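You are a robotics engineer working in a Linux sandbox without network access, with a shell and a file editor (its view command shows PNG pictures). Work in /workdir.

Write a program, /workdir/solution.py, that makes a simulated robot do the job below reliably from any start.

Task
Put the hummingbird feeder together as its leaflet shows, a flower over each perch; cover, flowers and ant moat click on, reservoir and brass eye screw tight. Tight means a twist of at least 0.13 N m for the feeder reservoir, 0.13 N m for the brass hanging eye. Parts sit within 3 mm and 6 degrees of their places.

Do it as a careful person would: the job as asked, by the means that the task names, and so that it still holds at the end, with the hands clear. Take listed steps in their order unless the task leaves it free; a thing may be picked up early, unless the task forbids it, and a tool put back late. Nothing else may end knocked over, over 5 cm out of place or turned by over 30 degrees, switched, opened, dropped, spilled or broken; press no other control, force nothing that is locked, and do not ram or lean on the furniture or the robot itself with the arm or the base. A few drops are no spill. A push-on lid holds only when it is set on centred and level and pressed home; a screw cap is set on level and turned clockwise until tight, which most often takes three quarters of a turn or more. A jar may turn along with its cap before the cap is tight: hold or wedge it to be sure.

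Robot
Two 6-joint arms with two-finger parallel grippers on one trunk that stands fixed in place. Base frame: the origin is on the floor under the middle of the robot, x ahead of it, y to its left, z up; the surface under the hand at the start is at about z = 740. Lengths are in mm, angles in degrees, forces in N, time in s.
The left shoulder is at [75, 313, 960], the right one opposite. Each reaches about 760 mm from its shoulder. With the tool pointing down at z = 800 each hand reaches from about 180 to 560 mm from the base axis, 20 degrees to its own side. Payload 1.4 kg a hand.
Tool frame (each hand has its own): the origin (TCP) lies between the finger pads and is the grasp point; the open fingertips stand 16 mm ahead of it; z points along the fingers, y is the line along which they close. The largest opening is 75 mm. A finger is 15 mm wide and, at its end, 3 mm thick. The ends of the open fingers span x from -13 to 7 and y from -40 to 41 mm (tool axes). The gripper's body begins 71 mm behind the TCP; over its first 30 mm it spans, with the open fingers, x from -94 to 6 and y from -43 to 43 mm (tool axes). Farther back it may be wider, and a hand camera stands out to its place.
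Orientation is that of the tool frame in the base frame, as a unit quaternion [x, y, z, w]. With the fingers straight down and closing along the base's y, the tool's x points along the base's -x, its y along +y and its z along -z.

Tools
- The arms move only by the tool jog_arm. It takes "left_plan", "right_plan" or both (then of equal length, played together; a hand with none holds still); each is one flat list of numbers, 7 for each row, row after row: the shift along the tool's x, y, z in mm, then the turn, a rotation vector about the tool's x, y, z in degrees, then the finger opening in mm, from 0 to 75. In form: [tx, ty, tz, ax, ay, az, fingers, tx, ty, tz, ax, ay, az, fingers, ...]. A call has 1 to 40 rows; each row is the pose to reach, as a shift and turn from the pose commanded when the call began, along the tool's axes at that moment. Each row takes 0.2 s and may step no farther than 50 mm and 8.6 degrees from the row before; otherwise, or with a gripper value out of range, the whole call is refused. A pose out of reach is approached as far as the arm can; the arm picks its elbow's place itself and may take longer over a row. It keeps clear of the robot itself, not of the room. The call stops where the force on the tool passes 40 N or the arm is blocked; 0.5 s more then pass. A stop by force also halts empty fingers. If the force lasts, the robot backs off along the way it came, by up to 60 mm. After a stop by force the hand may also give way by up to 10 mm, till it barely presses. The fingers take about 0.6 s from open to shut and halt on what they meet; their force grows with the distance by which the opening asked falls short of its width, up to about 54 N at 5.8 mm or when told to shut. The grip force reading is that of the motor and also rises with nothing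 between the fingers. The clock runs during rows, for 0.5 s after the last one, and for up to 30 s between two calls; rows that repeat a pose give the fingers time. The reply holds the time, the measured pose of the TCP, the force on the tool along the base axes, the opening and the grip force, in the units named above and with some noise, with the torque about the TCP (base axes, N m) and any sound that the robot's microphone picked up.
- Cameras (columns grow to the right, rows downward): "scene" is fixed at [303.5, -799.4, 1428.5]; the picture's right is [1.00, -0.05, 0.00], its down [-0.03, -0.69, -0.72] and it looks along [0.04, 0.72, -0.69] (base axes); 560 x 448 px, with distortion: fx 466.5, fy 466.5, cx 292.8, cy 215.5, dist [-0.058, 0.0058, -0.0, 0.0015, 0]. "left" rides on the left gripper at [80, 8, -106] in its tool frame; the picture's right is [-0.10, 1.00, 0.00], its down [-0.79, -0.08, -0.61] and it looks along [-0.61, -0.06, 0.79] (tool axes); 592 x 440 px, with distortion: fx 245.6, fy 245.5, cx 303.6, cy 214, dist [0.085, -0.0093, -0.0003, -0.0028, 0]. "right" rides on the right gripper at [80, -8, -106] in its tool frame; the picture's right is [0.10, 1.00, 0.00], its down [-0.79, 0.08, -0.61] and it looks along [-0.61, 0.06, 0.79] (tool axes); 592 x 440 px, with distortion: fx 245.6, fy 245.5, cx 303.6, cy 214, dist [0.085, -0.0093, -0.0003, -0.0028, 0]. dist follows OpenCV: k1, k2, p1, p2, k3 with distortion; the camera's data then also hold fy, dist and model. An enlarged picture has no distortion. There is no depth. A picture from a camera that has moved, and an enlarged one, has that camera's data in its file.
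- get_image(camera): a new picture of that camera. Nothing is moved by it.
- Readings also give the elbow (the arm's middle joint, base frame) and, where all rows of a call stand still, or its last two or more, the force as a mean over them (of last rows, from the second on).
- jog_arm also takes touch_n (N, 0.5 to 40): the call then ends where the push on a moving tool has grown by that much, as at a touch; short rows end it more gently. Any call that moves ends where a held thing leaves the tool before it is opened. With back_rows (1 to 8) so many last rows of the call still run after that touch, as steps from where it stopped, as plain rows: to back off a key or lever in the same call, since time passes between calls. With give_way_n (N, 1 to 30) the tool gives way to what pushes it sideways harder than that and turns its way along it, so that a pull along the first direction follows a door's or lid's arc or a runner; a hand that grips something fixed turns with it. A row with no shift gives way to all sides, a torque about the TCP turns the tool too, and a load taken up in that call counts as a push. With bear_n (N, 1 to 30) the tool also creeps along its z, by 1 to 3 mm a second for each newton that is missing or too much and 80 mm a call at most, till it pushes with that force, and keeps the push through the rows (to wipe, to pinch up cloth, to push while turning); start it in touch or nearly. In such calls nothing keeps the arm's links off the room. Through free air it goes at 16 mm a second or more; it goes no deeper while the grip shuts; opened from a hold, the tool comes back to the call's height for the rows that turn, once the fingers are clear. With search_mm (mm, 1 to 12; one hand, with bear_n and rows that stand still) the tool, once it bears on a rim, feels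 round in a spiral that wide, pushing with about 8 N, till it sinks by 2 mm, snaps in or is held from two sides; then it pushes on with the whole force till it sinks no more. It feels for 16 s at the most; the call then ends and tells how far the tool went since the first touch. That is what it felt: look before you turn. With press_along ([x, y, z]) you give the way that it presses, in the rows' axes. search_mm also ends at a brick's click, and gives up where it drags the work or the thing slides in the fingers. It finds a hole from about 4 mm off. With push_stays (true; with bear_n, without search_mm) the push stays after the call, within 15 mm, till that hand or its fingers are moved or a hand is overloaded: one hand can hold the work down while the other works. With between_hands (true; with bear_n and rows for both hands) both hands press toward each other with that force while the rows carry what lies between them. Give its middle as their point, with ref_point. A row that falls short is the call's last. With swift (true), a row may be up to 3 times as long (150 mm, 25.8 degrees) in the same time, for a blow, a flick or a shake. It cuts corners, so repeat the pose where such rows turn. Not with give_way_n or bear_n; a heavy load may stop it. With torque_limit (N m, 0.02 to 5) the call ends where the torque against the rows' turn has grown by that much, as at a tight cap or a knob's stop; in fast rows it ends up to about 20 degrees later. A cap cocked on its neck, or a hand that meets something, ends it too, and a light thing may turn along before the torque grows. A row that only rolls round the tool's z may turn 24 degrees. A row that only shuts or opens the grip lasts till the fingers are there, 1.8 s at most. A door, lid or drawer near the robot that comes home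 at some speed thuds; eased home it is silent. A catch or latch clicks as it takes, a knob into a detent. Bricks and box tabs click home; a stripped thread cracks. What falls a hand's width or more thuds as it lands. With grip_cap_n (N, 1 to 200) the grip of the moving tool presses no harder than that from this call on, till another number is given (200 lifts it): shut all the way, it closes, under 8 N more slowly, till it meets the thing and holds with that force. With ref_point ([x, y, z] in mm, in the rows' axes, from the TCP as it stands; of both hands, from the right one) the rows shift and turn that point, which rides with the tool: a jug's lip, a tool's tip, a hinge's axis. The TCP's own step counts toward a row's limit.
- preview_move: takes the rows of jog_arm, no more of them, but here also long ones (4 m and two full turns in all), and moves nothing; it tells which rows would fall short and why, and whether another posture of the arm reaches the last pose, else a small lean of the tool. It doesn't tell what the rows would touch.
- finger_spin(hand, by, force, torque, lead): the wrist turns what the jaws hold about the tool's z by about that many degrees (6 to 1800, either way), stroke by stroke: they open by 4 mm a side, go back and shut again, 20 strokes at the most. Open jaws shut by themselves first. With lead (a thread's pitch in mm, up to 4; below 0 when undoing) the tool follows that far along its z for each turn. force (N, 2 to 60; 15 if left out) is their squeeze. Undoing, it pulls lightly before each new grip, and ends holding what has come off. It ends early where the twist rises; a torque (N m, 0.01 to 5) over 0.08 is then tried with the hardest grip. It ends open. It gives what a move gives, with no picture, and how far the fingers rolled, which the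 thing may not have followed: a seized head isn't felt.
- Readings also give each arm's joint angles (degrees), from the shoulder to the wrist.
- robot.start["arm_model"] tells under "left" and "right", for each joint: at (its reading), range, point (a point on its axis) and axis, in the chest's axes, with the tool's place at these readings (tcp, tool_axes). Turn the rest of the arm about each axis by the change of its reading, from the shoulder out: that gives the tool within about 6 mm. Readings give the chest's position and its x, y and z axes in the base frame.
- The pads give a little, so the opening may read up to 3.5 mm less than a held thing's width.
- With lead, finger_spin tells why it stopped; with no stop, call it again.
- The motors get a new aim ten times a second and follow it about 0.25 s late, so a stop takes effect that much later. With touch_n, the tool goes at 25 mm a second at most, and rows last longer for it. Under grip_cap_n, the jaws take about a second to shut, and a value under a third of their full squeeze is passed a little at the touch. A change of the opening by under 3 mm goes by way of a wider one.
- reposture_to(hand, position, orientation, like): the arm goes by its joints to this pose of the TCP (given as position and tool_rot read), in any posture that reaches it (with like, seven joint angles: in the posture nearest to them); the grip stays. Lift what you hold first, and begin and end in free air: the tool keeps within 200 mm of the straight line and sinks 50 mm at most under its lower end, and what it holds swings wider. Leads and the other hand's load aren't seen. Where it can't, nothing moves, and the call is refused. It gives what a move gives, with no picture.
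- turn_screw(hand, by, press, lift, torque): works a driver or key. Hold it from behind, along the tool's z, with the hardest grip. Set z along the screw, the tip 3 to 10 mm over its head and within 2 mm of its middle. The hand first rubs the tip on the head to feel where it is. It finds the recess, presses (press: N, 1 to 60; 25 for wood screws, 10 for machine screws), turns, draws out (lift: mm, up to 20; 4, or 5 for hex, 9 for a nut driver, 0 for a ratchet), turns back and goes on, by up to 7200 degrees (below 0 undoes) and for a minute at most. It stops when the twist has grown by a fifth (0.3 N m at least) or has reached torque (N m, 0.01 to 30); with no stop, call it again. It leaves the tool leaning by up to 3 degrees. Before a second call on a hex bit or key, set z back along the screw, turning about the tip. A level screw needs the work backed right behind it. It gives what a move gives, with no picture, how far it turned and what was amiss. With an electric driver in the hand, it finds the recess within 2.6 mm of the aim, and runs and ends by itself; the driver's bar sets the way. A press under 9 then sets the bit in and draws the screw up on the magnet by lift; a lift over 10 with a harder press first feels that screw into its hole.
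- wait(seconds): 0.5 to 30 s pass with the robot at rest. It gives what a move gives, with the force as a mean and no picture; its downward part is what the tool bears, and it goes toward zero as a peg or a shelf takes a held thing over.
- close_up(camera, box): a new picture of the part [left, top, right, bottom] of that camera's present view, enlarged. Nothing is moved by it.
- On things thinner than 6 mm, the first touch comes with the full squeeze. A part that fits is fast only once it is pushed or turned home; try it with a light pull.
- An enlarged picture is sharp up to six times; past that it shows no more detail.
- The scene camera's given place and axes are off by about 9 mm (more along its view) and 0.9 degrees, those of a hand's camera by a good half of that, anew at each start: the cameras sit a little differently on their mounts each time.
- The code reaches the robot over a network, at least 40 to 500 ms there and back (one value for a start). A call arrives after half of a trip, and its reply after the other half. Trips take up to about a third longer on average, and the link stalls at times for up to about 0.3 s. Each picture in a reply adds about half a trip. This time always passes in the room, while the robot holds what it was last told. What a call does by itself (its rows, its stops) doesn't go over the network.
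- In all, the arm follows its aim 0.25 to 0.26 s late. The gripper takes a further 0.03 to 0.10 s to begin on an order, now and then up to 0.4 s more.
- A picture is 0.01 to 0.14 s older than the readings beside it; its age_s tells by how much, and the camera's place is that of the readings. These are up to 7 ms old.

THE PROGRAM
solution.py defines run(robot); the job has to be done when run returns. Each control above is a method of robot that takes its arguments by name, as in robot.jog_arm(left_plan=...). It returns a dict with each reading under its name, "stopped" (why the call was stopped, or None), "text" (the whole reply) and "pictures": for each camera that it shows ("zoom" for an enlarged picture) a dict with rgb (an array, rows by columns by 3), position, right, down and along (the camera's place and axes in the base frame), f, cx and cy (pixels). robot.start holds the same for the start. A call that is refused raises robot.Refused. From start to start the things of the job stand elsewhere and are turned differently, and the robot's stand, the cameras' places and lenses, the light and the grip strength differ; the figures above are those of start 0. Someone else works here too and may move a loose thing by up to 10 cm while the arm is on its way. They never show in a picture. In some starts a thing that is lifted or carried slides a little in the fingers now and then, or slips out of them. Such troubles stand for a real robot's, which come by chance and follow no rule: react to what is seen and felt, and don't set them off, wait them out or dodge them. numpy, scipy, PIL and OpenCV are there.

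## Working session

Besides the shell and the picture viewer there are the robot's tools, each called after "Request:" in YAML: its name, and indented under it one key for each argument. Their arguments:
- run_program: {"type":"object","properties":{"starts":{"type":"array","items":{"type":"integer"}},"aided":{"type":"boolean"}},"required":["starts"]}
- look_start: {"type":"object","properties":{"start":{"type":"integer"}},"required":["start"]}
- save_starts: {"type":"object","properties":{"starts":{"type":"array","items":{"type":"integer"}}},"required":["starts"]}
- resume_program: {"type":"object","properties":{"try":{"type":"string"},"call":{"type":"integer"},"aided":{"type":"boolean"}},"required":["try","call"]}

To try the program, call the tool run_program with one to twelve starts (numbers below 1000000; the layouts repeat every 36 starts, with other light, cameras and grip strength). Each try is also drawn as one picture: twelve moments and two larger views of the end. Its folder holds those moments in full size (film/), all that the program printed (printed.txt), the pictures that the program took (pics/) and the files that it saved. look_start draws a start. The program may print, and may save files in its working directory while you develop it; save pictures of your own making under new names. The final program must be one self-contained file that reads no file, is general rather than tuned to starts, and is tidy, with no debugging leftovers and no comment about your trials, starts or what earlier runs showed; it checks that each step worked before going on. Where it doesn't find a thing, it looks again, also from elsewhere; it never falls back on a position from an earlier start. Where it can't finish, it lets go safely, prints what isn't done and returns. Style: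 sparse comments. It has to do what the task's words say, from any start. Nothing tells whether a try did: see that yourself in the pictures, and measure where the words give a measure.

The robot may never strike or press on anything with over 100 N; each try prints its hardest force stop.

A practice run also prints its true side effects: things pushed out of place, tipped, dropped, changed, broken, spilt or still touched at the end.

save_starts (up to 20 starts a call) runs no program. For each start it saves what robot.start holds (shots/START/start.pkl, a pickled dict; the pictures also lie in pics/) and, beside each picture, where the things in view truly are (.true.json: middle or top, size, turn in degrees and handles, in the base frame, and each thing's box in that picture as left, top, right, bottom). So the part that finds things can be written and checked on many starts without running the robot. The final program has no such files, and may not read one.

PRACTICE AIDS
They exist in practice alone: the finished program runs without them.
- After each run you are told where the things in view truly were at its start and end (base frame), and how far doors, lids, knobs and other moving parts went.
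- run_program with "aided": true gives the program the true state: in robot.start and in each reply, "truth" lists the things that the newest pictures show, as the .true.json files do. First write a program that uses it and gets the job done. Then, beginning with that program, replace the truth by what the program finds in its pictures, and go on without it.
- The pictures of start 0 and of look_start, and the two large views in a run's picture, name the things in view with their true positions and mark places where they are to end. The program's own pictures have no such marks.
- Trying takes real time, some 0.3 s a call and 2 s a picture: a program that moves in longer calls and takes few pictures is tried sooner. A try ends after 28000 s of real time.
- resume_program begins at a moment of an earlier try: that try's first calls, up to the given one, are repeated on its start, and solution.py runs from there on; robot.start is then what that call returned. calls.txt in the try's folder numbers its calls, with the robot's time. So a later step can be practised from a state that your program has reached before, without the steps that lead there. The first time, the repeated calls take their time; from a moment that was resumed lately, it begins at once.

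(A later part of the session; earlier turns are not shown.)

View /workdir/tmp/m.png

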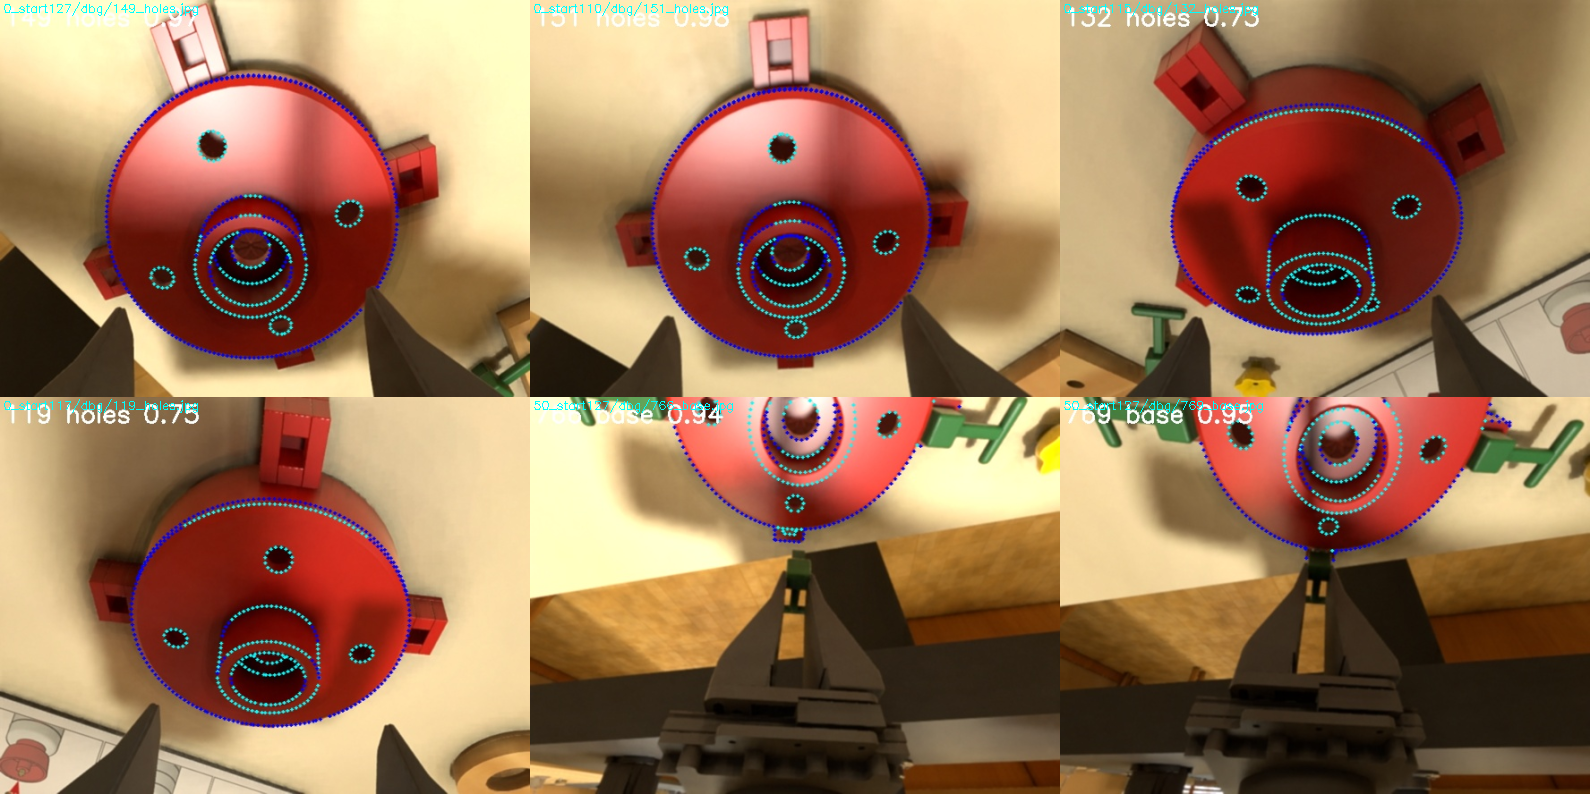

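```bash
cd /workdir && cat src/g_world.py && cat src/l_job.py
```

```text
# ---------------------------------------------------------------- what is where

class Thing:
    """A part or an obstacle. Once fitted, it has a parent and a place on it."""

    def __init__(self, kind, T):
        self.kind, self.pose, self.shape = kind, T, SHAPES.get(kind)
        self.parent = self.hand = self.stay = None
        self.examined = self.firm = self.pressed = False
        self.sources, self.bias = [], np.eye(4)
        self.looks = self.misses = self.turned = 0

    @property
    def T(self):
        carrier = self.hand or self.parent
        return self.pose if carrier is None else carrier.T @ self.pose

    @property
    def root(self):
        return self.parent.root if self.parent else self

    @property
    def middle(self):
        return apply(self.T, self.shape.middle)

    @property
    def foot(self):
        return apply(self.T, (0, 0, self.shape.shell[:, 2].min()))

    def put(self, T, parent=None, hand=None):
        carrier = hand or parent
        self.parent, self.hand = parent, hand
        self.pose = T if carrier is None else inv(carrier.T) @ T

    def distance(self, points):
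        local = apply(inv(self.T), points)
        return np.min([solid.distance(local) for solid in SOLIDS[self.kind]], 0)


class Stay:
    """A part standing level at one place, with the sightings of it there. Only the base shows its turn well."""

    def __init__(self, kind, T):
        self.kind, self.T, self.sightings = kind, T, []

    def add(self, view, found):
        turn = heading(self.T[:, 0]) - heading(found.T[:, 0])
        T = found.T @ pose(rot_z(turn - wrap(turn, 90) * (self.kind == "base")))
        floor = np.diag([0.4, 0.4, 0.4, 0.2, 0.2, 0.2 if self.kind == "base" else 99]) ** 2
        info = inv(inv(found.info + 1e-6 * np.eye(6)) + floor)
        self.sightings.append((view.arm, view.bent, inv(view.T) @ T, info))


def calibrate(arms, stays, rounds=3):
    """Finds the arms' errors that make all sightings agree with each other and with the table."""
    size = 18 * len(arms)
    for _ in range(rounds):
        H = np.diag(np.tile(ERROR_SPREAD, len(arms)) ** -2.0)
        g = -H @ np.concatenate([arm.errors for arm in arms])
        eliminated = []
        for stay in stays:
            own = np.diag([1e-6, 1e-6, 6, 100, 100, 1e-4])
            pull = own @ np.r_[0, 0, TABLE - stay.T[2, 3], gap(stay.T, levelled(stay.T))[3:]]
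            cross = np.zeros((6, size))
            for arm, bent, seen, info in stay.sightings:
                tool, axes, places = forward(arm.hand, bent + arm.errors[:6])
                stand = arm.stand
                camera = stand @ tool @ arm.eye
                miss, at, R = gap(stay.T, camera @ seen), stay.T[:3, 3], tool[:3, :3]
                slope, k = np.zeros((6, size)), 18 * arms.index(arm)
                slope[:, k:k + 18] = np.hstack([leverage(axes, apply(stand, places), at), np.vstack([R, 0 * R]),
                                                leverage(R.T, camera[:3, 3], at), np.eye(6)[:, :3],
                                                leverage(np.eye(3), arm.shoulder, at)])
                W = info / np.sqrt(1 + miss @ info @ miss / 12)
                H += slope.T @ W @ slope
                g -= slope.T @ W @ miss
                own, pull, cross = own + W, pull + W @ miss, cross + W @ slope
            free, tied = np.linalg.solve(own, pull), np.linalg.solve(own, cross)
            H -= cross.T @ tied
            g += cross.T @ free
            eliminated.append((free, tied))
        step = np.linalg.solve(H, g)
        for k, arm in enumerate(arms):
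            arm.errors = arm.errors + step[18 * k:18 * k + 18]
        for stay, (free, tied) in zip(stays, eliminated):
            stay.T = nudged(stay.T, free + tied @ step)


def colour_balance(view):
    """Gains that give the table its usual colour."""
    grid = np.array(list(itertools.product(range(330, 620, 10), range(-450, 450, 10), [TABLE])), float)
    pixels = view.project(grid[apply(inv(view.T), grid)[:, 2] > 20])
    rgb = view.sample(pixels[view.inside(pixels)][None])[0]
    rgb = rgb[rgb[:, 1] >= np.percentile(rgb[:, 1], 60)]
    return TABLE_COLOUR / np.median(rgb / rgb[:, 1:2], 0)


def find_mount(arm):
    """Finds where the camera sits by the outline of the fingers at three openings."""
    views, shapes = [], []
    for opening in (40, 0, 75):
        arm.grip(opening)
        view = arm.picture([150, 130, 450, 355])
        view.T, view.screens = arm.given_mount, []
        views.append(view)
        shapes.append(fingers(max(arm.width, 0), 4))
    best = max((fit(views, shapes, pose(p=(x, y, 0)), 8, (8, 8, 8, 0.3, 0.3, 0.3), 9)
                for x in (-5, 5) for y in (-5, 5)), key=lambda found: found.score)
    DEV.say("mount", arm.hand, gap(np.eye(4), best.T), round(best.score, 2))  # dev
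    arm.mount = inv(best.T) @ arm.given_mount
    return best.score


# ---------------------------------------------------------------- the job

# How deep a part must sink to have found its hole, the push that it may need for that, and those that take it home.
FITS = {"cover": (4, 0, (5, 10, 16)), "perch": (4, 0, (2, 5, 9)), "flower": (3.5, 8, (12, 18, 25)), "gasket": (0, 0, ()),
        "reservoir": (3, 0, ()), "moat": (3, 0, (6, 12, 18)), "eye": (2, 0, ())}
# A thread's pitch, its whole turn, the push and the twist that tighten it, and the opening between strokes.
Thread = collections.namedtuple("Thread", "pitch turn force twist opening")
THREADS = {"reservoir": Thread(3.4, 735, 14, 0.2, 75), "eye": Thread(1.1, 1065, 14, 0.18, 58)}
# Where a fingertip may press a part home: radius and height.
PRESS_SPOTS = {"cover": (44, 12.5), "moat": (25, 34), "flower": (0, 18), "perch": (0, 13.8)}


def about(axis, angle, T, pitch=0.0):
    """T screwed about the z of a pose."""
    return axis @ pose(rot_z(angle), (0, 0, pitch * angle / 360)) @ inv(axis) @ T


class Search:
    """The errors with which a part may be seen against its hole, largest along the camera's ray, and their weights."""

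    def __init__(self, ray):
        random, n = np.random.default_rng(0), 8000
        self.errors = 0.5 * random.normal(size=(n, 3)) + 1.3 * random.normal(size=(n, 1)) * unit(ray)
        self.errors *= random.choice([1, 1, 1, 2.5], (n, 1))
        self.weights = np.ones(n)

    @property
    def rise(self):
        return np.average(self.errors[:, 2], weights=self.weights)

    def aim(self):
        chance = np.histogram2d(*-self.errors[:, :2].T, 49, [(-6.125, 6.125)] * 2, weights=self.weights)[0]
        return (np.array(divmod(np.argmax(cv2.GaussianBlur(chance, (0, 0), 2.8)), 49)) - 24) / 4

    def missed(self, landed, ledge):
        """Notes where the foot came to rest, from the middle of the hole's rim. Toward a ledge it rests higher."""
        truly = landed + self.errors
        self.weights *= 1 - 0.88 * np.exp(-norm(truly[:, :2], axis=1) ** 4)
        self.weights *= np.exp(-(truly[:, 2] + 0.4 - 4.1 * (truly @ ledge > 2.6)) ** 2 / 1.3) + 0.06


class Job(Hands):
    """The steps of the leaflet."""

    known, unease, patience = False, 0, 20

    def sight_seat(self, arm, parent, reach):
        """Sights the base and, far above it, the moat as well."""
        self.sight(arm, self.base, reach)
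        if parent.kind == "moat":
            view = self.close_up(arm, parent, 10)
            found = max((fit([view], parent.shape, parent.T, wide, (wide, wide, 0.7, 0.5, 0.5, 1)) for wide in (3, 8)),
                        key=lambda found: found.score)
            DEV.fit(view, parent.shape, parent.T, found, "top")  # dev
            if found.score > 0.6:
                parent.put(shifted(parent.T, (found.T - parent.T)[:3, 3] * (1, 1, 0)), parent.parent)
            elif found.shown > 0.4 and found.score < 0.4:
                raise Trouble("the moat is not where it was")

    def land(self, arm, offset):
        """Lowers the load until it stops or is in its hole. Returns where it stopped, or None if it went in."""
        part = arm.load
        deep, force, _ = FITS[part.kind]
        DEV.path = [offset()]  # dev
        stalls = 0
        for _ in range(5):
            before = offset()
            if before[2] > 0:
                arm.dip(before[2] + 1.5, part.foot)
            else:
                arm.glide(raised(arm.T, min(-deep - 2 - before[2], -2)), 2, rest=1)
            DEV.path.append(offset())  # dev
            stalls = (stalls + 1 + (arm.force[2] > 2.5)) * (offset()[2] > before[2] - 0.7)
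            if offset()[2] < 0.5 - deep or stalls > 1:
                break
        landed = np.r_[before[:2], offset()[2]]
        if force and offset()[2] > -deep:
            arm.push(force, apply(inv(arm.T), part.foot))
            DEV.path.append(offset())  # dev
        return landed if deep and offset()[2] > 0.5 - deep else None

    def has_slid(self, arm):
        part, before, foot = arm.load, arm.load.pose, apply(inv(arm.T), arm.load.foot)
        if self.check_hold(arm) and norm(apply(inv(arm.T), part.foot) - foot) > 1.3:
            return True
        part.pose = before
        return False

    def enter(self, arm, parent, seat):
        """Starts the load into its hole. After a miss it lifts a little and lands on the likeliest spot left."""
        part, entry = arm.load, ENTRY[arm.load.kind]
        ledge = -(parent.T @ seat)[:3, 0] * (part.kind == "perch")

        def hand_at(height, aside=(0, 0)):
            return shifted(parent.T @ seat, (*aside, entry + height)) @ inv(part.pose)

        def tip():
            return apply(inv(arm.T), part.foot)

        def offset():
            return part.foot - apply(hand_at(-search.rise), tip())

        self.travel(arm, above(arm, hand_at(6), 26))
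        arm.rest(2)
        if not self.check_hold(arm):
            raise Trouble("the %s is not seen in the fingers" % part.kind)
        self.sight(arm, self.base)
        arm.glide(hand_at(5), 10, rest=1)
        arm.settle(hand_at(4.5), 1.5, tip(), tries=3)
        for attempt in range(11):
            afresh = attempt == 0 or attempt % 3 == 2 and self.has_slid(arm)
            if afresh or not self.track(arm):
                self.sight_seat(arm, parent, 3)
            if afresh:
                search = Search(part.foot - (arm.T @ arm.eye)[:3, 3])
            arm.settle(hand_at(-search.rise, search.aim()), 0.35, tip(), tries=6, rise=0)
            self.base.stay = None
            landed = self.land(arm, offset)
            DEV.say("peck", part.kind, search.aim(), "rise %.1f" % search.rise, *DEV.path, "F", arm.force)  # dev
            if landed is None:
                return
            search.missed(landed - UP * search.rise, ledge)
            rim = max(offset()[2], 0)
            for _ in range(3):
                if offset()[2] < rim + 1.5:
                    arm.dip(offset()[2] - rim - 3, part.foot)
        arm.failures.append(arm.T)
        raise Trouble("the %s did not find its hole" % part.kind)

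    def free_seats(self, kind):
        return [seat for seat in SEATS[kind][1] if all(norm((part.pose - seat)[:2, 3]) > 9 for part in self.fitted(kind))]

    def drive(self, arm, parent, seat):
        """Takes the load from the mouth of its hole to its seat, or onto its thread. Tells whether it got there."""
        part, snaps = arm.load, self.snaps
        left = THREADS[part.kind].pitch * THREADS[part.kind].turn / 360 if part.kind in THREADS else 0
        arm.glide(raised(arm.T, (parent.T @ seat - part.T)[2, 3] + left - 1), 3, rest=1)
        DEV.say("down", gap(parent.T @ seat, part.T), arm.force)  # dev
        if left:
            self.base.put(shifted(self.base.T, (part.T - parent.T @ seat)[:3, 3] * (1, 1, 0)))
            return True
        for force in FITS[part.kind][2]:
            if self.snaps <= snaps and (part.kind != "perch" or (part.T - parent.T @ seat)[2, 3] > 1.2):
                arm.push(force, part.pose[:3, 3])
                DEV.say("push", force, gap(parent.T @ seat, part.T), arm.force, self.snaps - snaps)  # dev
                arm.push(0, (0, 0, 0), 2)
        if self.snaps > snaps:
            return True
        seen = self.check_hold(arm)
        self.sight_seat(arm, parent, 4)
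        miss = gap(parent.T @ seat, part.T)
        DEV.say("home?", seen, miss)  # dev
        return seen and norm(miss[:2]) < 4.5 and miss[2] < 4 and norm(miss[3:5]) < 10

    def fit_part(self, kind):
        """Takes a loose part of a kind, puts it on a free seat and checks that it sits there."""
        if not self.loose(kind):
            raise Trouble("no loose %s is in sight" % kind)
        tries = {part: sum(norm(part.middle - spot) < 25 for spot in self.tried) for part in self.loose(kind)}
        part = min(tries, key=lambda part: norm(part.middle - self.base.middle) + 1000 * tries[part])
        self.tried.append(part.middle)
        self.make_room(part, 35 if tries[part] % 2 else -3)
        parent = next(thing for thing in self.things if thing.kind == SEATS[kind][0])
        seats = [seat @ pose(rot_z(a)) for seat in self.free_seats(kind) for a in range(0, 360, TURN_STEPS[kind])]
        DEV.say("=====", kind)  # dev
        arm, goal = self.fetch(part, raised(parent.T @ np.array(seats), ENTRY[kind] * (kind == "gasket")))
        seat = min(seats, key=lambda seat: norm(gap(parent.T @ seat, goal)))
        snaps = self.snaps
        for tries_left in (2, 1, 0):
            self.enter(arm, parent, seat)
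            if kind == "gasket" or self.snaps > snaps or self.drive(arm, parent, seat) or not tries_left:
                break
            there = arm.T
            arm.glide(above(arm, there, 22), 5, rest=1)
            if self.snaps > snaps:
                arm.glide(there, 5, rest=1)
                break
        arm.load = None
        part.parent, part.hand, part.pose = parent, None, seat
        part.firm = kind in ("perch", "gasket") or kind in PRESS_SPOTS and self.snaps > snaps
        if kind in THREADS:
            return self.tighten(part, arm)
        if kind == "cover":
            self.seat_cover(part, COVER_LEAD)
        self.let_go(arm, {"cover": 20, "moat": 18}.get(kind, 10))
        self.withdraw(arm)
        self.check_fit(arm, part)
        self.used = []

    def check_fit(self, arm, part):
        arm.rest(1, 75)
        if part.kind == "cover":
            self.measure_cover(arm)
        else:
            self.sight(arm, self.base)
        if self.shows(self.close_up(arm, part, 10), part) is False:
            arm.failures.append(backed(arm.T, -55))
            part.put(part.T)
            part.firm = part.examined = False
            with contextlib.suppress(Trouble):
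                self.locate(arm, part, 40)
            raise Trouble("the %s is not on its seat" % part.kind)

    def press(self, part):
        """Presses a part with the shut fingertips; tells whether it clicked."""
        radius, height = PRESS_SPOTS[part.kind]
        spots = [pose(rot_z(a)) @ pose(rot_y(lean) @ rot_z(yaw) @ DOWN, (radius, 0, height)) @ pose(p=(0, 0, -16))
                 for a in range(45, 360, 90) for lean in range(0, 41, 10) for yaw in range(0, 360, 30)]
        poses = part.T @ np.array(spots)
        options = [(cost, arm, [backed(T, 6), backed(T, 40)])
                   for arm in self.arms for cost, T in zip(working_strain(arm, poses, 40), poses)]
        arm, (near, far) = easiest(options, 2, self.things, 3)
        spot, snaps, tip = inv(part.T) @ backed(near, -6), self.snaps, (0, 0, 16)
        arm.failures.append(near)
        self.travel(arm, far, 40)
        arm.rest(2, 40)
        self.sight(arm, self.base)
        arm.grip(0)
        arm.glide(backed(part.T @ spot, 6), 12, rest=1)
        arm.settle(backed(part.T @ spot, 6), 1.5, tip, tries=2)
        arm.glide(backed(part.T @ spot, -2), 2.5, rest=1)
        for force in (6, 12, 20):
            if self.snaps <= snaps:
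                arm.push(force, tip)
        DEV.say("pressed", part.kind, gap(part.T @ spot, arm.T), arm.force, self.snaps - snaps)  # dev
        arm.push(0, tip, 2)
        arm.glide(backed(arm.T, 40), 15, rest=1)
        self.base.stay, part.firm, part.pressed = None, True, True
        return self.snaps > snaps

    def secure(self):
        """Presses home whatever was heard to come loose."""
        for part in self.fitted("cover") + self.fitted("moat") + self.fitted("cover") + self.fitted("flower"):
            if self.popped:
                with contextlib.suppress(Stuck):
                    self.press(part)
        self.popped = 0

    def span(self, arm, axis, T):
        """How far an arm can turn clockwise about an axis from a pose."""
        poses = np.array([about(axis, -a, T) for a in range(0, 271, 10)])
        others = [thing for thing in self.things if thing.root is not self.base]
        fair = (arm.angles(poses)[1] > 3) & (np.abs(np.diff(arm.angles(poses[[0, *range(28)]])[0][:, 5])) < 40)
        count = np.argmin(np.r_[fair, False])
        while count > 1 and room(poses[:count:2], 60, others) < 12:
            count -= 2
        return 10 * (count - 1)

    def turning_hold(self, part, arm):
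        """The hold from above that lets a hand, rather this one, turn a threaded part farthest: span, arm and grasp."""
        width, spans = min(grasp.width for grasp in grasps(part.kind)), []
        for leans in ((-10,), (-20, 0), (-30, 10)):
            if max([span for span, _, _ in spans], default=0) < 50:
                spans += [(self.span(hand, part.T, part.T @ grasp.T), hand, grasp) for hand in self.arms
                          for grasp in grasps(part.kind) if grasp.lean in leans and grasp.width == width and not grasp.cost]
        spans = [entry for entry in spans if entry[0] >= 20]
        if not spans:
            raise Stuck("no hand can turn the %s here" % part.kind)
        return max(spans, key=lambda entry: entry[0] + 100 * (entry[1] is arm)
                   - 10 * min(strain(entry[1], (part.T @ entry[2].T)[None])[0], 30))

    def regrip(self, part, arm):
        """Takes a threaded part from above, as far back as the wrist goes. Without an arm at it, one comes first."""
        span, hand, grasp = self.turning_hold(part, arm)
        opening, there, swung = THREADS[part.kind].opening, part.T @ grasp.T, False
        hand.failures.append(there)
        if hand is arm:
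            now = arm.T
            turn = (heading(there[:, 1]) - heading(now[:, 1])) % 360
            for by in (turn, turn - 360):
                way = [between(about(part.T, by * k, now), about(part.T, by * (k - 1), there), k)
                       for k in np.linspace(0, 1, int(abs(by) / 8) + 8)[1:]]
                q, spare = arm.angles(np.array(way))
                if not swung and spare.min() > 2 and np.abs(np.diff(q, axis=0)).max() < 30:
                    swung = arm.follow(way, rest=1)
        if not swung:
            if arm:
                self.withdraw(arm)
            self.travel(hand, way_out(hand, there, opening, self.things), opening)
            hand.rest(3, opening)
            self.sight_seat(hand, part.parent, 4)
            hand.glide(part.T @ grasp.T, 12, rest=1)
        self.sight_seat(hand, part.parent, 3)
        hand.settle(part.T @ grasp.T, 1.0, tries=3)
        hand.grip(0)
        DEV.say("regrip", part.kind, "span", span, "width %.1f of %.1f" % (hand.width, grasp.width), bool(swung))  # dev
        if abs(hand.width + 0.8 - grasp.width) > 4:
            raise Trouble("the %s is not between the fingers" % part.kind)
        hand.failures.pop()
        return hand

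    def stroke(self, arm, part, most, pace, force):
        """Bears down on a threaded part and turns it clockwise; tells how far, and whether the twist stopped it."""
        pitch, twist = THREADS[part.kind].pitch, THREADS[part.kind].twist
        axis, tip = part.T, apply(inv(arm.T), part.T[:3, 3])
        arm.push(force, tip)
        start = arm.T
        angles = np.arange(pace, min(self.span(arm, axis, start), most) + 1, pace)
        stopped = len(angles) and arm.follow([about(axis, -a, start, pitch) for a in angles], rest=1, force=force,
                                             tip=tip, torque_limit=twist)["stopped"]
        turned = (heading(start[:, 1]) - heading(arm.T[:, 1]) + 30) % 360 - 30
        DEV.say("stroke", part.kind, "%.0f of %s" % (turned, angles[-1:]), bool(stopped), arm.force, arm.torque)  # dev
        part.pose = part.pose @ pose(rot_z(-turned))
        part.turned += turned
        self.base.stay = None
        return turned, bool(stopped)

    def straighten_cover(self, arm, eye):
        """By the tight eye in the fingers, eases the cover loose, turns it back and clicks it on again."""
        start, tip = arm.T, apply(inv(arm.T), eye.T[:3, 3])
        for aside in (2, -2, 4, -4):
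            if not self.popped:
                arm.push(14, tip)
                arm.follow([shifted(arm.T, aside * unit(start[:3, 1] * (1, 1, 0)))], rest=2, force=14, tip=tip)
                DEV.say("pry", aside, gap(start, arm.T), arm.force, self.popped)  # dev
        arm.push(0, tip, 2)
        arm.glide(raised(start, 3), 1, rest=1)
        for _ in range(4):
            self.base.stay = None
            turn = self.measure_cover(arm)
            if not self.popped or abs(turn) < 1.2:
                break
            arm.follow([about(eye.T, -a, arm.T) for a in np.linspace(0, turn, int(abs(turn) / 2) + 3)[1:]], rest=2)
        arm.glide(raised(arm.T, start[2, 3] - arm.T[2, 3] - 1), 1.5, rest=1)
        for force in (4, 8):
            if self.popped:
                arm.push(force, tip)
        arm.push(0, tip, 2)
        DEV.say("straightened", self.popped)  # dev

    def tighten(self, part, arm=None):
        """Screws a part home stroke by stroke, until the twist keeps stopping the hand.

        While the thread runs freely the hand is light, so as not to lever the cover off, and it only nudges the eye round.
        For the rest of the way it bears down, so that the table keeps the base from turning.
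        """
        arm, thread, stops = arm or self.regrip(part, None), THREADS[part.kind], 0
        for _ in range(24):
            free = thread.turn - 60 - part.turned
            loosely = free > 15 and part.turned > 60 and arm.width < 10
            if loosely:
                arm.grip(arm.width + 5)
            if free < 15 or self.stroke(arm, part, free, 7, 0 if loosely else 2)[1] and not loosely:
                force, stopped = thread.force + np.clip(-free / 30 - 5, 0, 10), True
                while stopped and not part.firm:
                    turned, stopped = self.stroke(arm, part, 130, 3 if stops == 0 else 2, force)
                    stops = stopped * (1 + stops * (turned < 12))
                    part.firm = stops >= (2 if part.turned > thread.turn - 25 else 5)
            arm.push(0, (0, 0, 0), 2)
            held = part.T
            self.sight(arm, self.base, 8)
            part.put(pose(held[:3, :3], part.T[:3, 3]), part.parent)
            if part.firm and part.kind == "eye" and abs(self.measure_cover(arm)) > 2.2:
                self.straighten_cover(arm, part)
            arm.grip(thread.opening)
            DEV.say("turned %.0f" % part.turned, part.firm)  # dev
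            if part.firm or self.popped:
                return self.withdraw(arm)
            arm = self.regrip(part, arm)
        raise Trouble("the %s does not come tight" % part.kind)

    def undone(self):
        """The kinds of parts that are not all firmly in place, in the leaflet's order."""
        return [kind for kind in ORDER if sum(part.firm for part in self.fitted(kind)) < COUNTS[kind]]

    def arrange(self, kind):
        """Moves the feeder if the next parts are better fitted with it elsewhere."""
        early, late = self.loose("cover", "perch", "flower"), self.loose("gasket", "reservoir", "moat", "eye")
        seats, unease, self.unease = self.free_seats("perch"), self.unease, 0
        if kind not in ("cover", "perch", "flower"):
            if unease > 1 or not self.fitted("reservoir"):
                self.move_base(15, lambda poses: screwing_costs(self.arms, poses, late), unease * bool(self.fitted("reservoir")))
        elif unease or kind != "flower":
            self.move_base(90 if len(seats) in (0, 4) else 360, lambda poses: trimming_costs(self.arms, poses, early, seats)
                           + np.minimum(screwing_costs(self.arms, poses, late), DETOUR + 4), unease)

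    def step(self):
        """Does the next thing that is to be done."""
        if self.popped:
            return self.secure()
        kind = self.undone()[0]
        self.arrange(kind)
        for part in self.fitted(kind):
            if not part.firm:
                return self.tighten(part) if kind in THREADS else self.press(part)
        self.fit_part(kind)

    def clear_hands(self):
        """Sets down what is held, opens the fingers and takes the arm away."""
        arm = self.working
        if arm is not None:
            if arm.load is not None:
                with contextlib.suppress(Blocked):
                    arm.push(0, (0, 0, 0), 2)
                    arm.glide(above(arm, arm.T, 30), 10)
                self.set_aside(arm)
            else:
                if arm.opening < 2:
                    self.let_go(arm, 18)
                with contextlib.suppress(Blocked):
                    self.withdraw(arm)
            self.park(arm)

    def inspect(self):
        """Looks the finished feeder over from two sides."""
        turns = []
        for side in (-75, 75):
            arm = self.visit(self.arms, apply(self.base.T, (0, 0, 60)), 330, side)
            self.audit(arm)
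            turns.append(self.measure_cover(arm))
        DEV.say("final cover", turns)  # dev
        if abs(np.mean(turns)) > 3.3 and not self.undone():
            self.fitted("eye")[0].firm = False
            raise Trouble("the flowers are not over the perches")

    def assemble(self):
        troubles = 0
        while troubles < self.patience:
            try:
                if not self.known:
                    self.clear_hands()
                    self.survey()
                    self.known = True
                while self.popped or self.undone():
                    self.step()
                    DEV.save(self)  # dev
                self.inspect()
                if not self.undone():
                    break
            except Trouble as trouble:
                print("Starting over from a new look:", trouble)
                DEV.trouble(self, trouble)  # dev
                troubles, self.known, self.unease = troubles + 1, False, 12 if isinstance(trouble, Stuck) else 0.1
        with contextlib.suppress(Trouble):
            self.clear_hands()
        print("Not done: " + ", ".join(self.undone()) if self.undone() else "The feeder is assembled.")


def run(robot):
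    Job(robot).assemble()
```

```bash
cd /workdir && cat exp/pk.py && python3 exp/pk.py '050_*' | head -60; cat exp/ed.py; cat build.py
```

```text
import sys,re,glob
for d in sorted(sum([glob.glob('/workdir/runs/'+p) for p in sys.argv[1:]],[])):
    plan=None; n=0; out=[]
    for l in open(d+'/say.txt'):
        m=re.search(r'plan (\w+) .*cost ([\d.]+) (\w+) lean (-?\d+) w ([\d.]+) open [\d.]+ tool (\d+) > (\d+)',l)
        if m: plan=m.groups(); n=0
        if ' peck ' in l: n+=1
        if (' down ' in l or 'did not find' in l) and plan: out.append('%s(%s,c%.0f):%d%s'%(plan[0][:2],plan[3],float(plan[1]),n,'X' if 'did not' in l else ''))
    print(d.split('/')[-1][4:],' '.join(out))
start109 ba(0,c0):0 co(0,c1):1 pe(0,c2):5 pe(-40,c25):0 pe(-10,c2):3 pe(-20,c7):3 pe(-20,c7):4 pe(-20,c7):5 pe(-10,c5):1 fl(-10,c2):1 fl(0,c1):1 fl(-30,c16):0 fl(0,c1):2 fl(-10,c2):1 ba(-20,c6):0 re(-50,c21):0 re(0,c0):1 mo(10,c2):5 ey(-10,c2):1
start110 ba(0,c0):0 co(0,c1):1 pe(-20,c9):4 pe(-40,c13):0 pe(-10,c2):11X pe(-10,c2):11 pe(0,c3):9 pe(0,c4):1 pe(30,c14):0 pe(0,c4):1 fl(10,c2):2 fl(-10,c3):1 fl(-10,c2):2 fl(-10,c2):1 re(-10,c1):1 mo(-20,c3):3 ey(-20,c3):2
start111 co(0,c1):1 pe(0,c3):2 ba(0,c1):0 pe(0,c4):1 pe(0,c37):0 pe(-70,c28):0 pe(-10,c3):1 pe(-20,c10):3 fl(10,c2):1 fl(-60,c16):0 fl(20,c6):1 fl(-10,c3):1 fl(0,c2):1 re(0,c0):1 mo(-10,c1):1 ey(-10,c1):1
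start112 pe(20,c0):0 ba(0,c0):0 co(0,c1):1 pe(0,c2):1 pe(0,c4):2 pe(-20,c12):1 pe(-10,c16):0 pe(-10,c2):1 fl(20,c7):2 fl(0,c1):1 fl(0,c1):1 fl(-30,c10):1 ba(-10,c1):0
start115 co(-20,c3):2 ba(-20,c3):0 pe(-10,c3):1 pe(0,c5):2 pe(20,c12):0 pe(-10,c3):1 pe(0,c12):11X pe(0,c12):11 pe(-20,c12):1 fl(0,c2):1 fl(0,c2):1 fl(0,c7):1 fl(-80,c21):0 fl(20,c6):4 re(0,c0):1 mo(0,c1):3 ey(-10,c1):1
start117 co(-20,c7):1 pe(0,c4):1 ba(0,c4):0 pe(-30,c13):0 pe(-10,c3):11X pe(-10,c3):11 pe(20,c13):0 pe(-10,c4):7 pe(-10,c39):0 pe(90,c39):0 pe(-60,c29):0 pe(0,c5):1 pe(0,c5):3 fl(-10,c2):1 fl(0,c1):1 fl(0,c1):1 fl(-20,c4):1 ba(-10,c2):0 re(0,c0):0 re(0,c0):1 mo(-30,c13):1 ey(-10,c2):1
start118 co(0,c1):1 ba(0,c0):0 pe(0,c4):1 pe(40,c12):0 pe(0,c2):1 pe(-10,c4):3 pe(-20,c36):0 pe(-60,c26):0 pe(-10,c2):5 fl(-20,c4):1 fl(0,c2):1 fl(0,c1):1 fl(0,c1):2 re(0,c0):0 re(60,c21):0 re(0,c0):1 mo(-20,c3):1 ey(-20,c3):1
start126 co(0,c1):1 pe(-10,c3):2 pe(0,c4):1 pe(-10,c8):1 pe(20,c15):0 pe(-10,c6):1 fl(20,c6):1 fl(10,c3):1 fl(30,c15):0 fl(-20,c5):3 re(0,c0):1 mo(-10,c1):0 mo(-10,c1):1 ey(-10,c2):2
start127 ba(0,c0):0 co(0,c0):1 pe(0,c3):1 pe(-10,c9):11X pe(-10,c9):11 pe(-20,c6):1 pe(-10,c3):11X pe(-10,c3):11 pe(-10,c9):2 pe(0,c23):0 pe(-10,c9):11X pe(-10,c9):11 pe(-10,c17):11X pe(-10,c17):11 pe(-10,c23):11X pe(-10,c23):11 pe(-30,c31):7 pe(-10,c32):11X pe(-10,c32):11 pe(0,c6):3 fl(0,c1):1 fl(0,c1):1 fl(-30,c16):1 fl(-30,c10):1 re(0,c0):1 mo(10,c2):1 ey(-10,c2):1
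start58 co(0,c0):1 pe(170,c50):0 pe(30,c44):0 pe(-70,c28):0 pe(-10,c2):4 pe(-10,c8):1 pe(-60,c21):0 pe(0,c4):1 pe(-20,c12):0 pe(-10,c3):1 fl(0,c1):1 fl(0,c3):1 fl(-20,c4):1 fl(0,c11):0 fl(0,c1):1 re(0,c1):1 mo(-10,c1):1 ey(-30,c12):1
start72 co(0,c1):0 co(0,c1):4 pe(0,c4):2 ba(-20,c3):0 pe(-10,c3):4 pe(-20,c38):0 pe(-60,c27):0 pe(0,c3):4 pe(0,c6):1 fl(0,c1):2 fl(-20,c4):2 fl(0,c1):1 fl(-20,c4):1 ba(-20,c3):0 ga(0,c2):0 ga(0,c2):0 re(-30,c10):1 mo(-10,c1):1 ey(-50,c25):0 ey(-10,c2):1
start85 co(0,c2):1 pe(-30,c13):0 pe(0,c4):1 re(0,c0):0 ba(10,c2):0 pe(-60,c19):0 pe(0,c4):1 pe(160,c52):0 pe(170,c50):0 pe(-170,c49):0 pe(30,c48):0 pe(10,c37):0 pe(-70,c28):0 pe(-10,c3):2 pe(-70,c24):0 pe(0,c5):1 fl(-10,c2):4 fl(-40,c24):0 fl(10,c3):1 fl(0,c3):1 fl(-20,c6):1 re(0,c0):1 mo(10,c2):1 ey(-30,c22):0 ey(-10,c2):1
def sub(f,a,b,n=1):
    f='/workdir/'+f if not f.startswith('/') else f
    s=open(f).read(); assert s.count(a)>=1,('missing',f,a); assert n==0 or s.count(a)==n,('count',s.count(a),a); open(f,'w').write(s.replace(a,b))
def cut(f,a,b,new):
    """replaces from the start of a up to (not including) b"""
    f='/workdir/'+f; s=open(f).read(); i=s.index(a); j=s.index(b,i+1) if b else len(s); open(f,'w').write(s[:i]+new+s[j:])
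import glob,re,sys
s=''
for f in sorted(glob.glob('/workdir/src/*.py')):
    s+=''.join(l for l in open(f) if not l.rstrip().endswith('# dev')).rstrip('\n')+'\n\n\n'
s=s.rstrip('\n')+'\n'
assert 'DEV' not in s
compile(s,'solution','exec')
open(sys.argv[1] if len(sys.argv)>1 else '/workdir/solution.py','w').write(s)
print(len(s.split('\n')),'lines; longest',max(map(len,s.split('\n'))))
```

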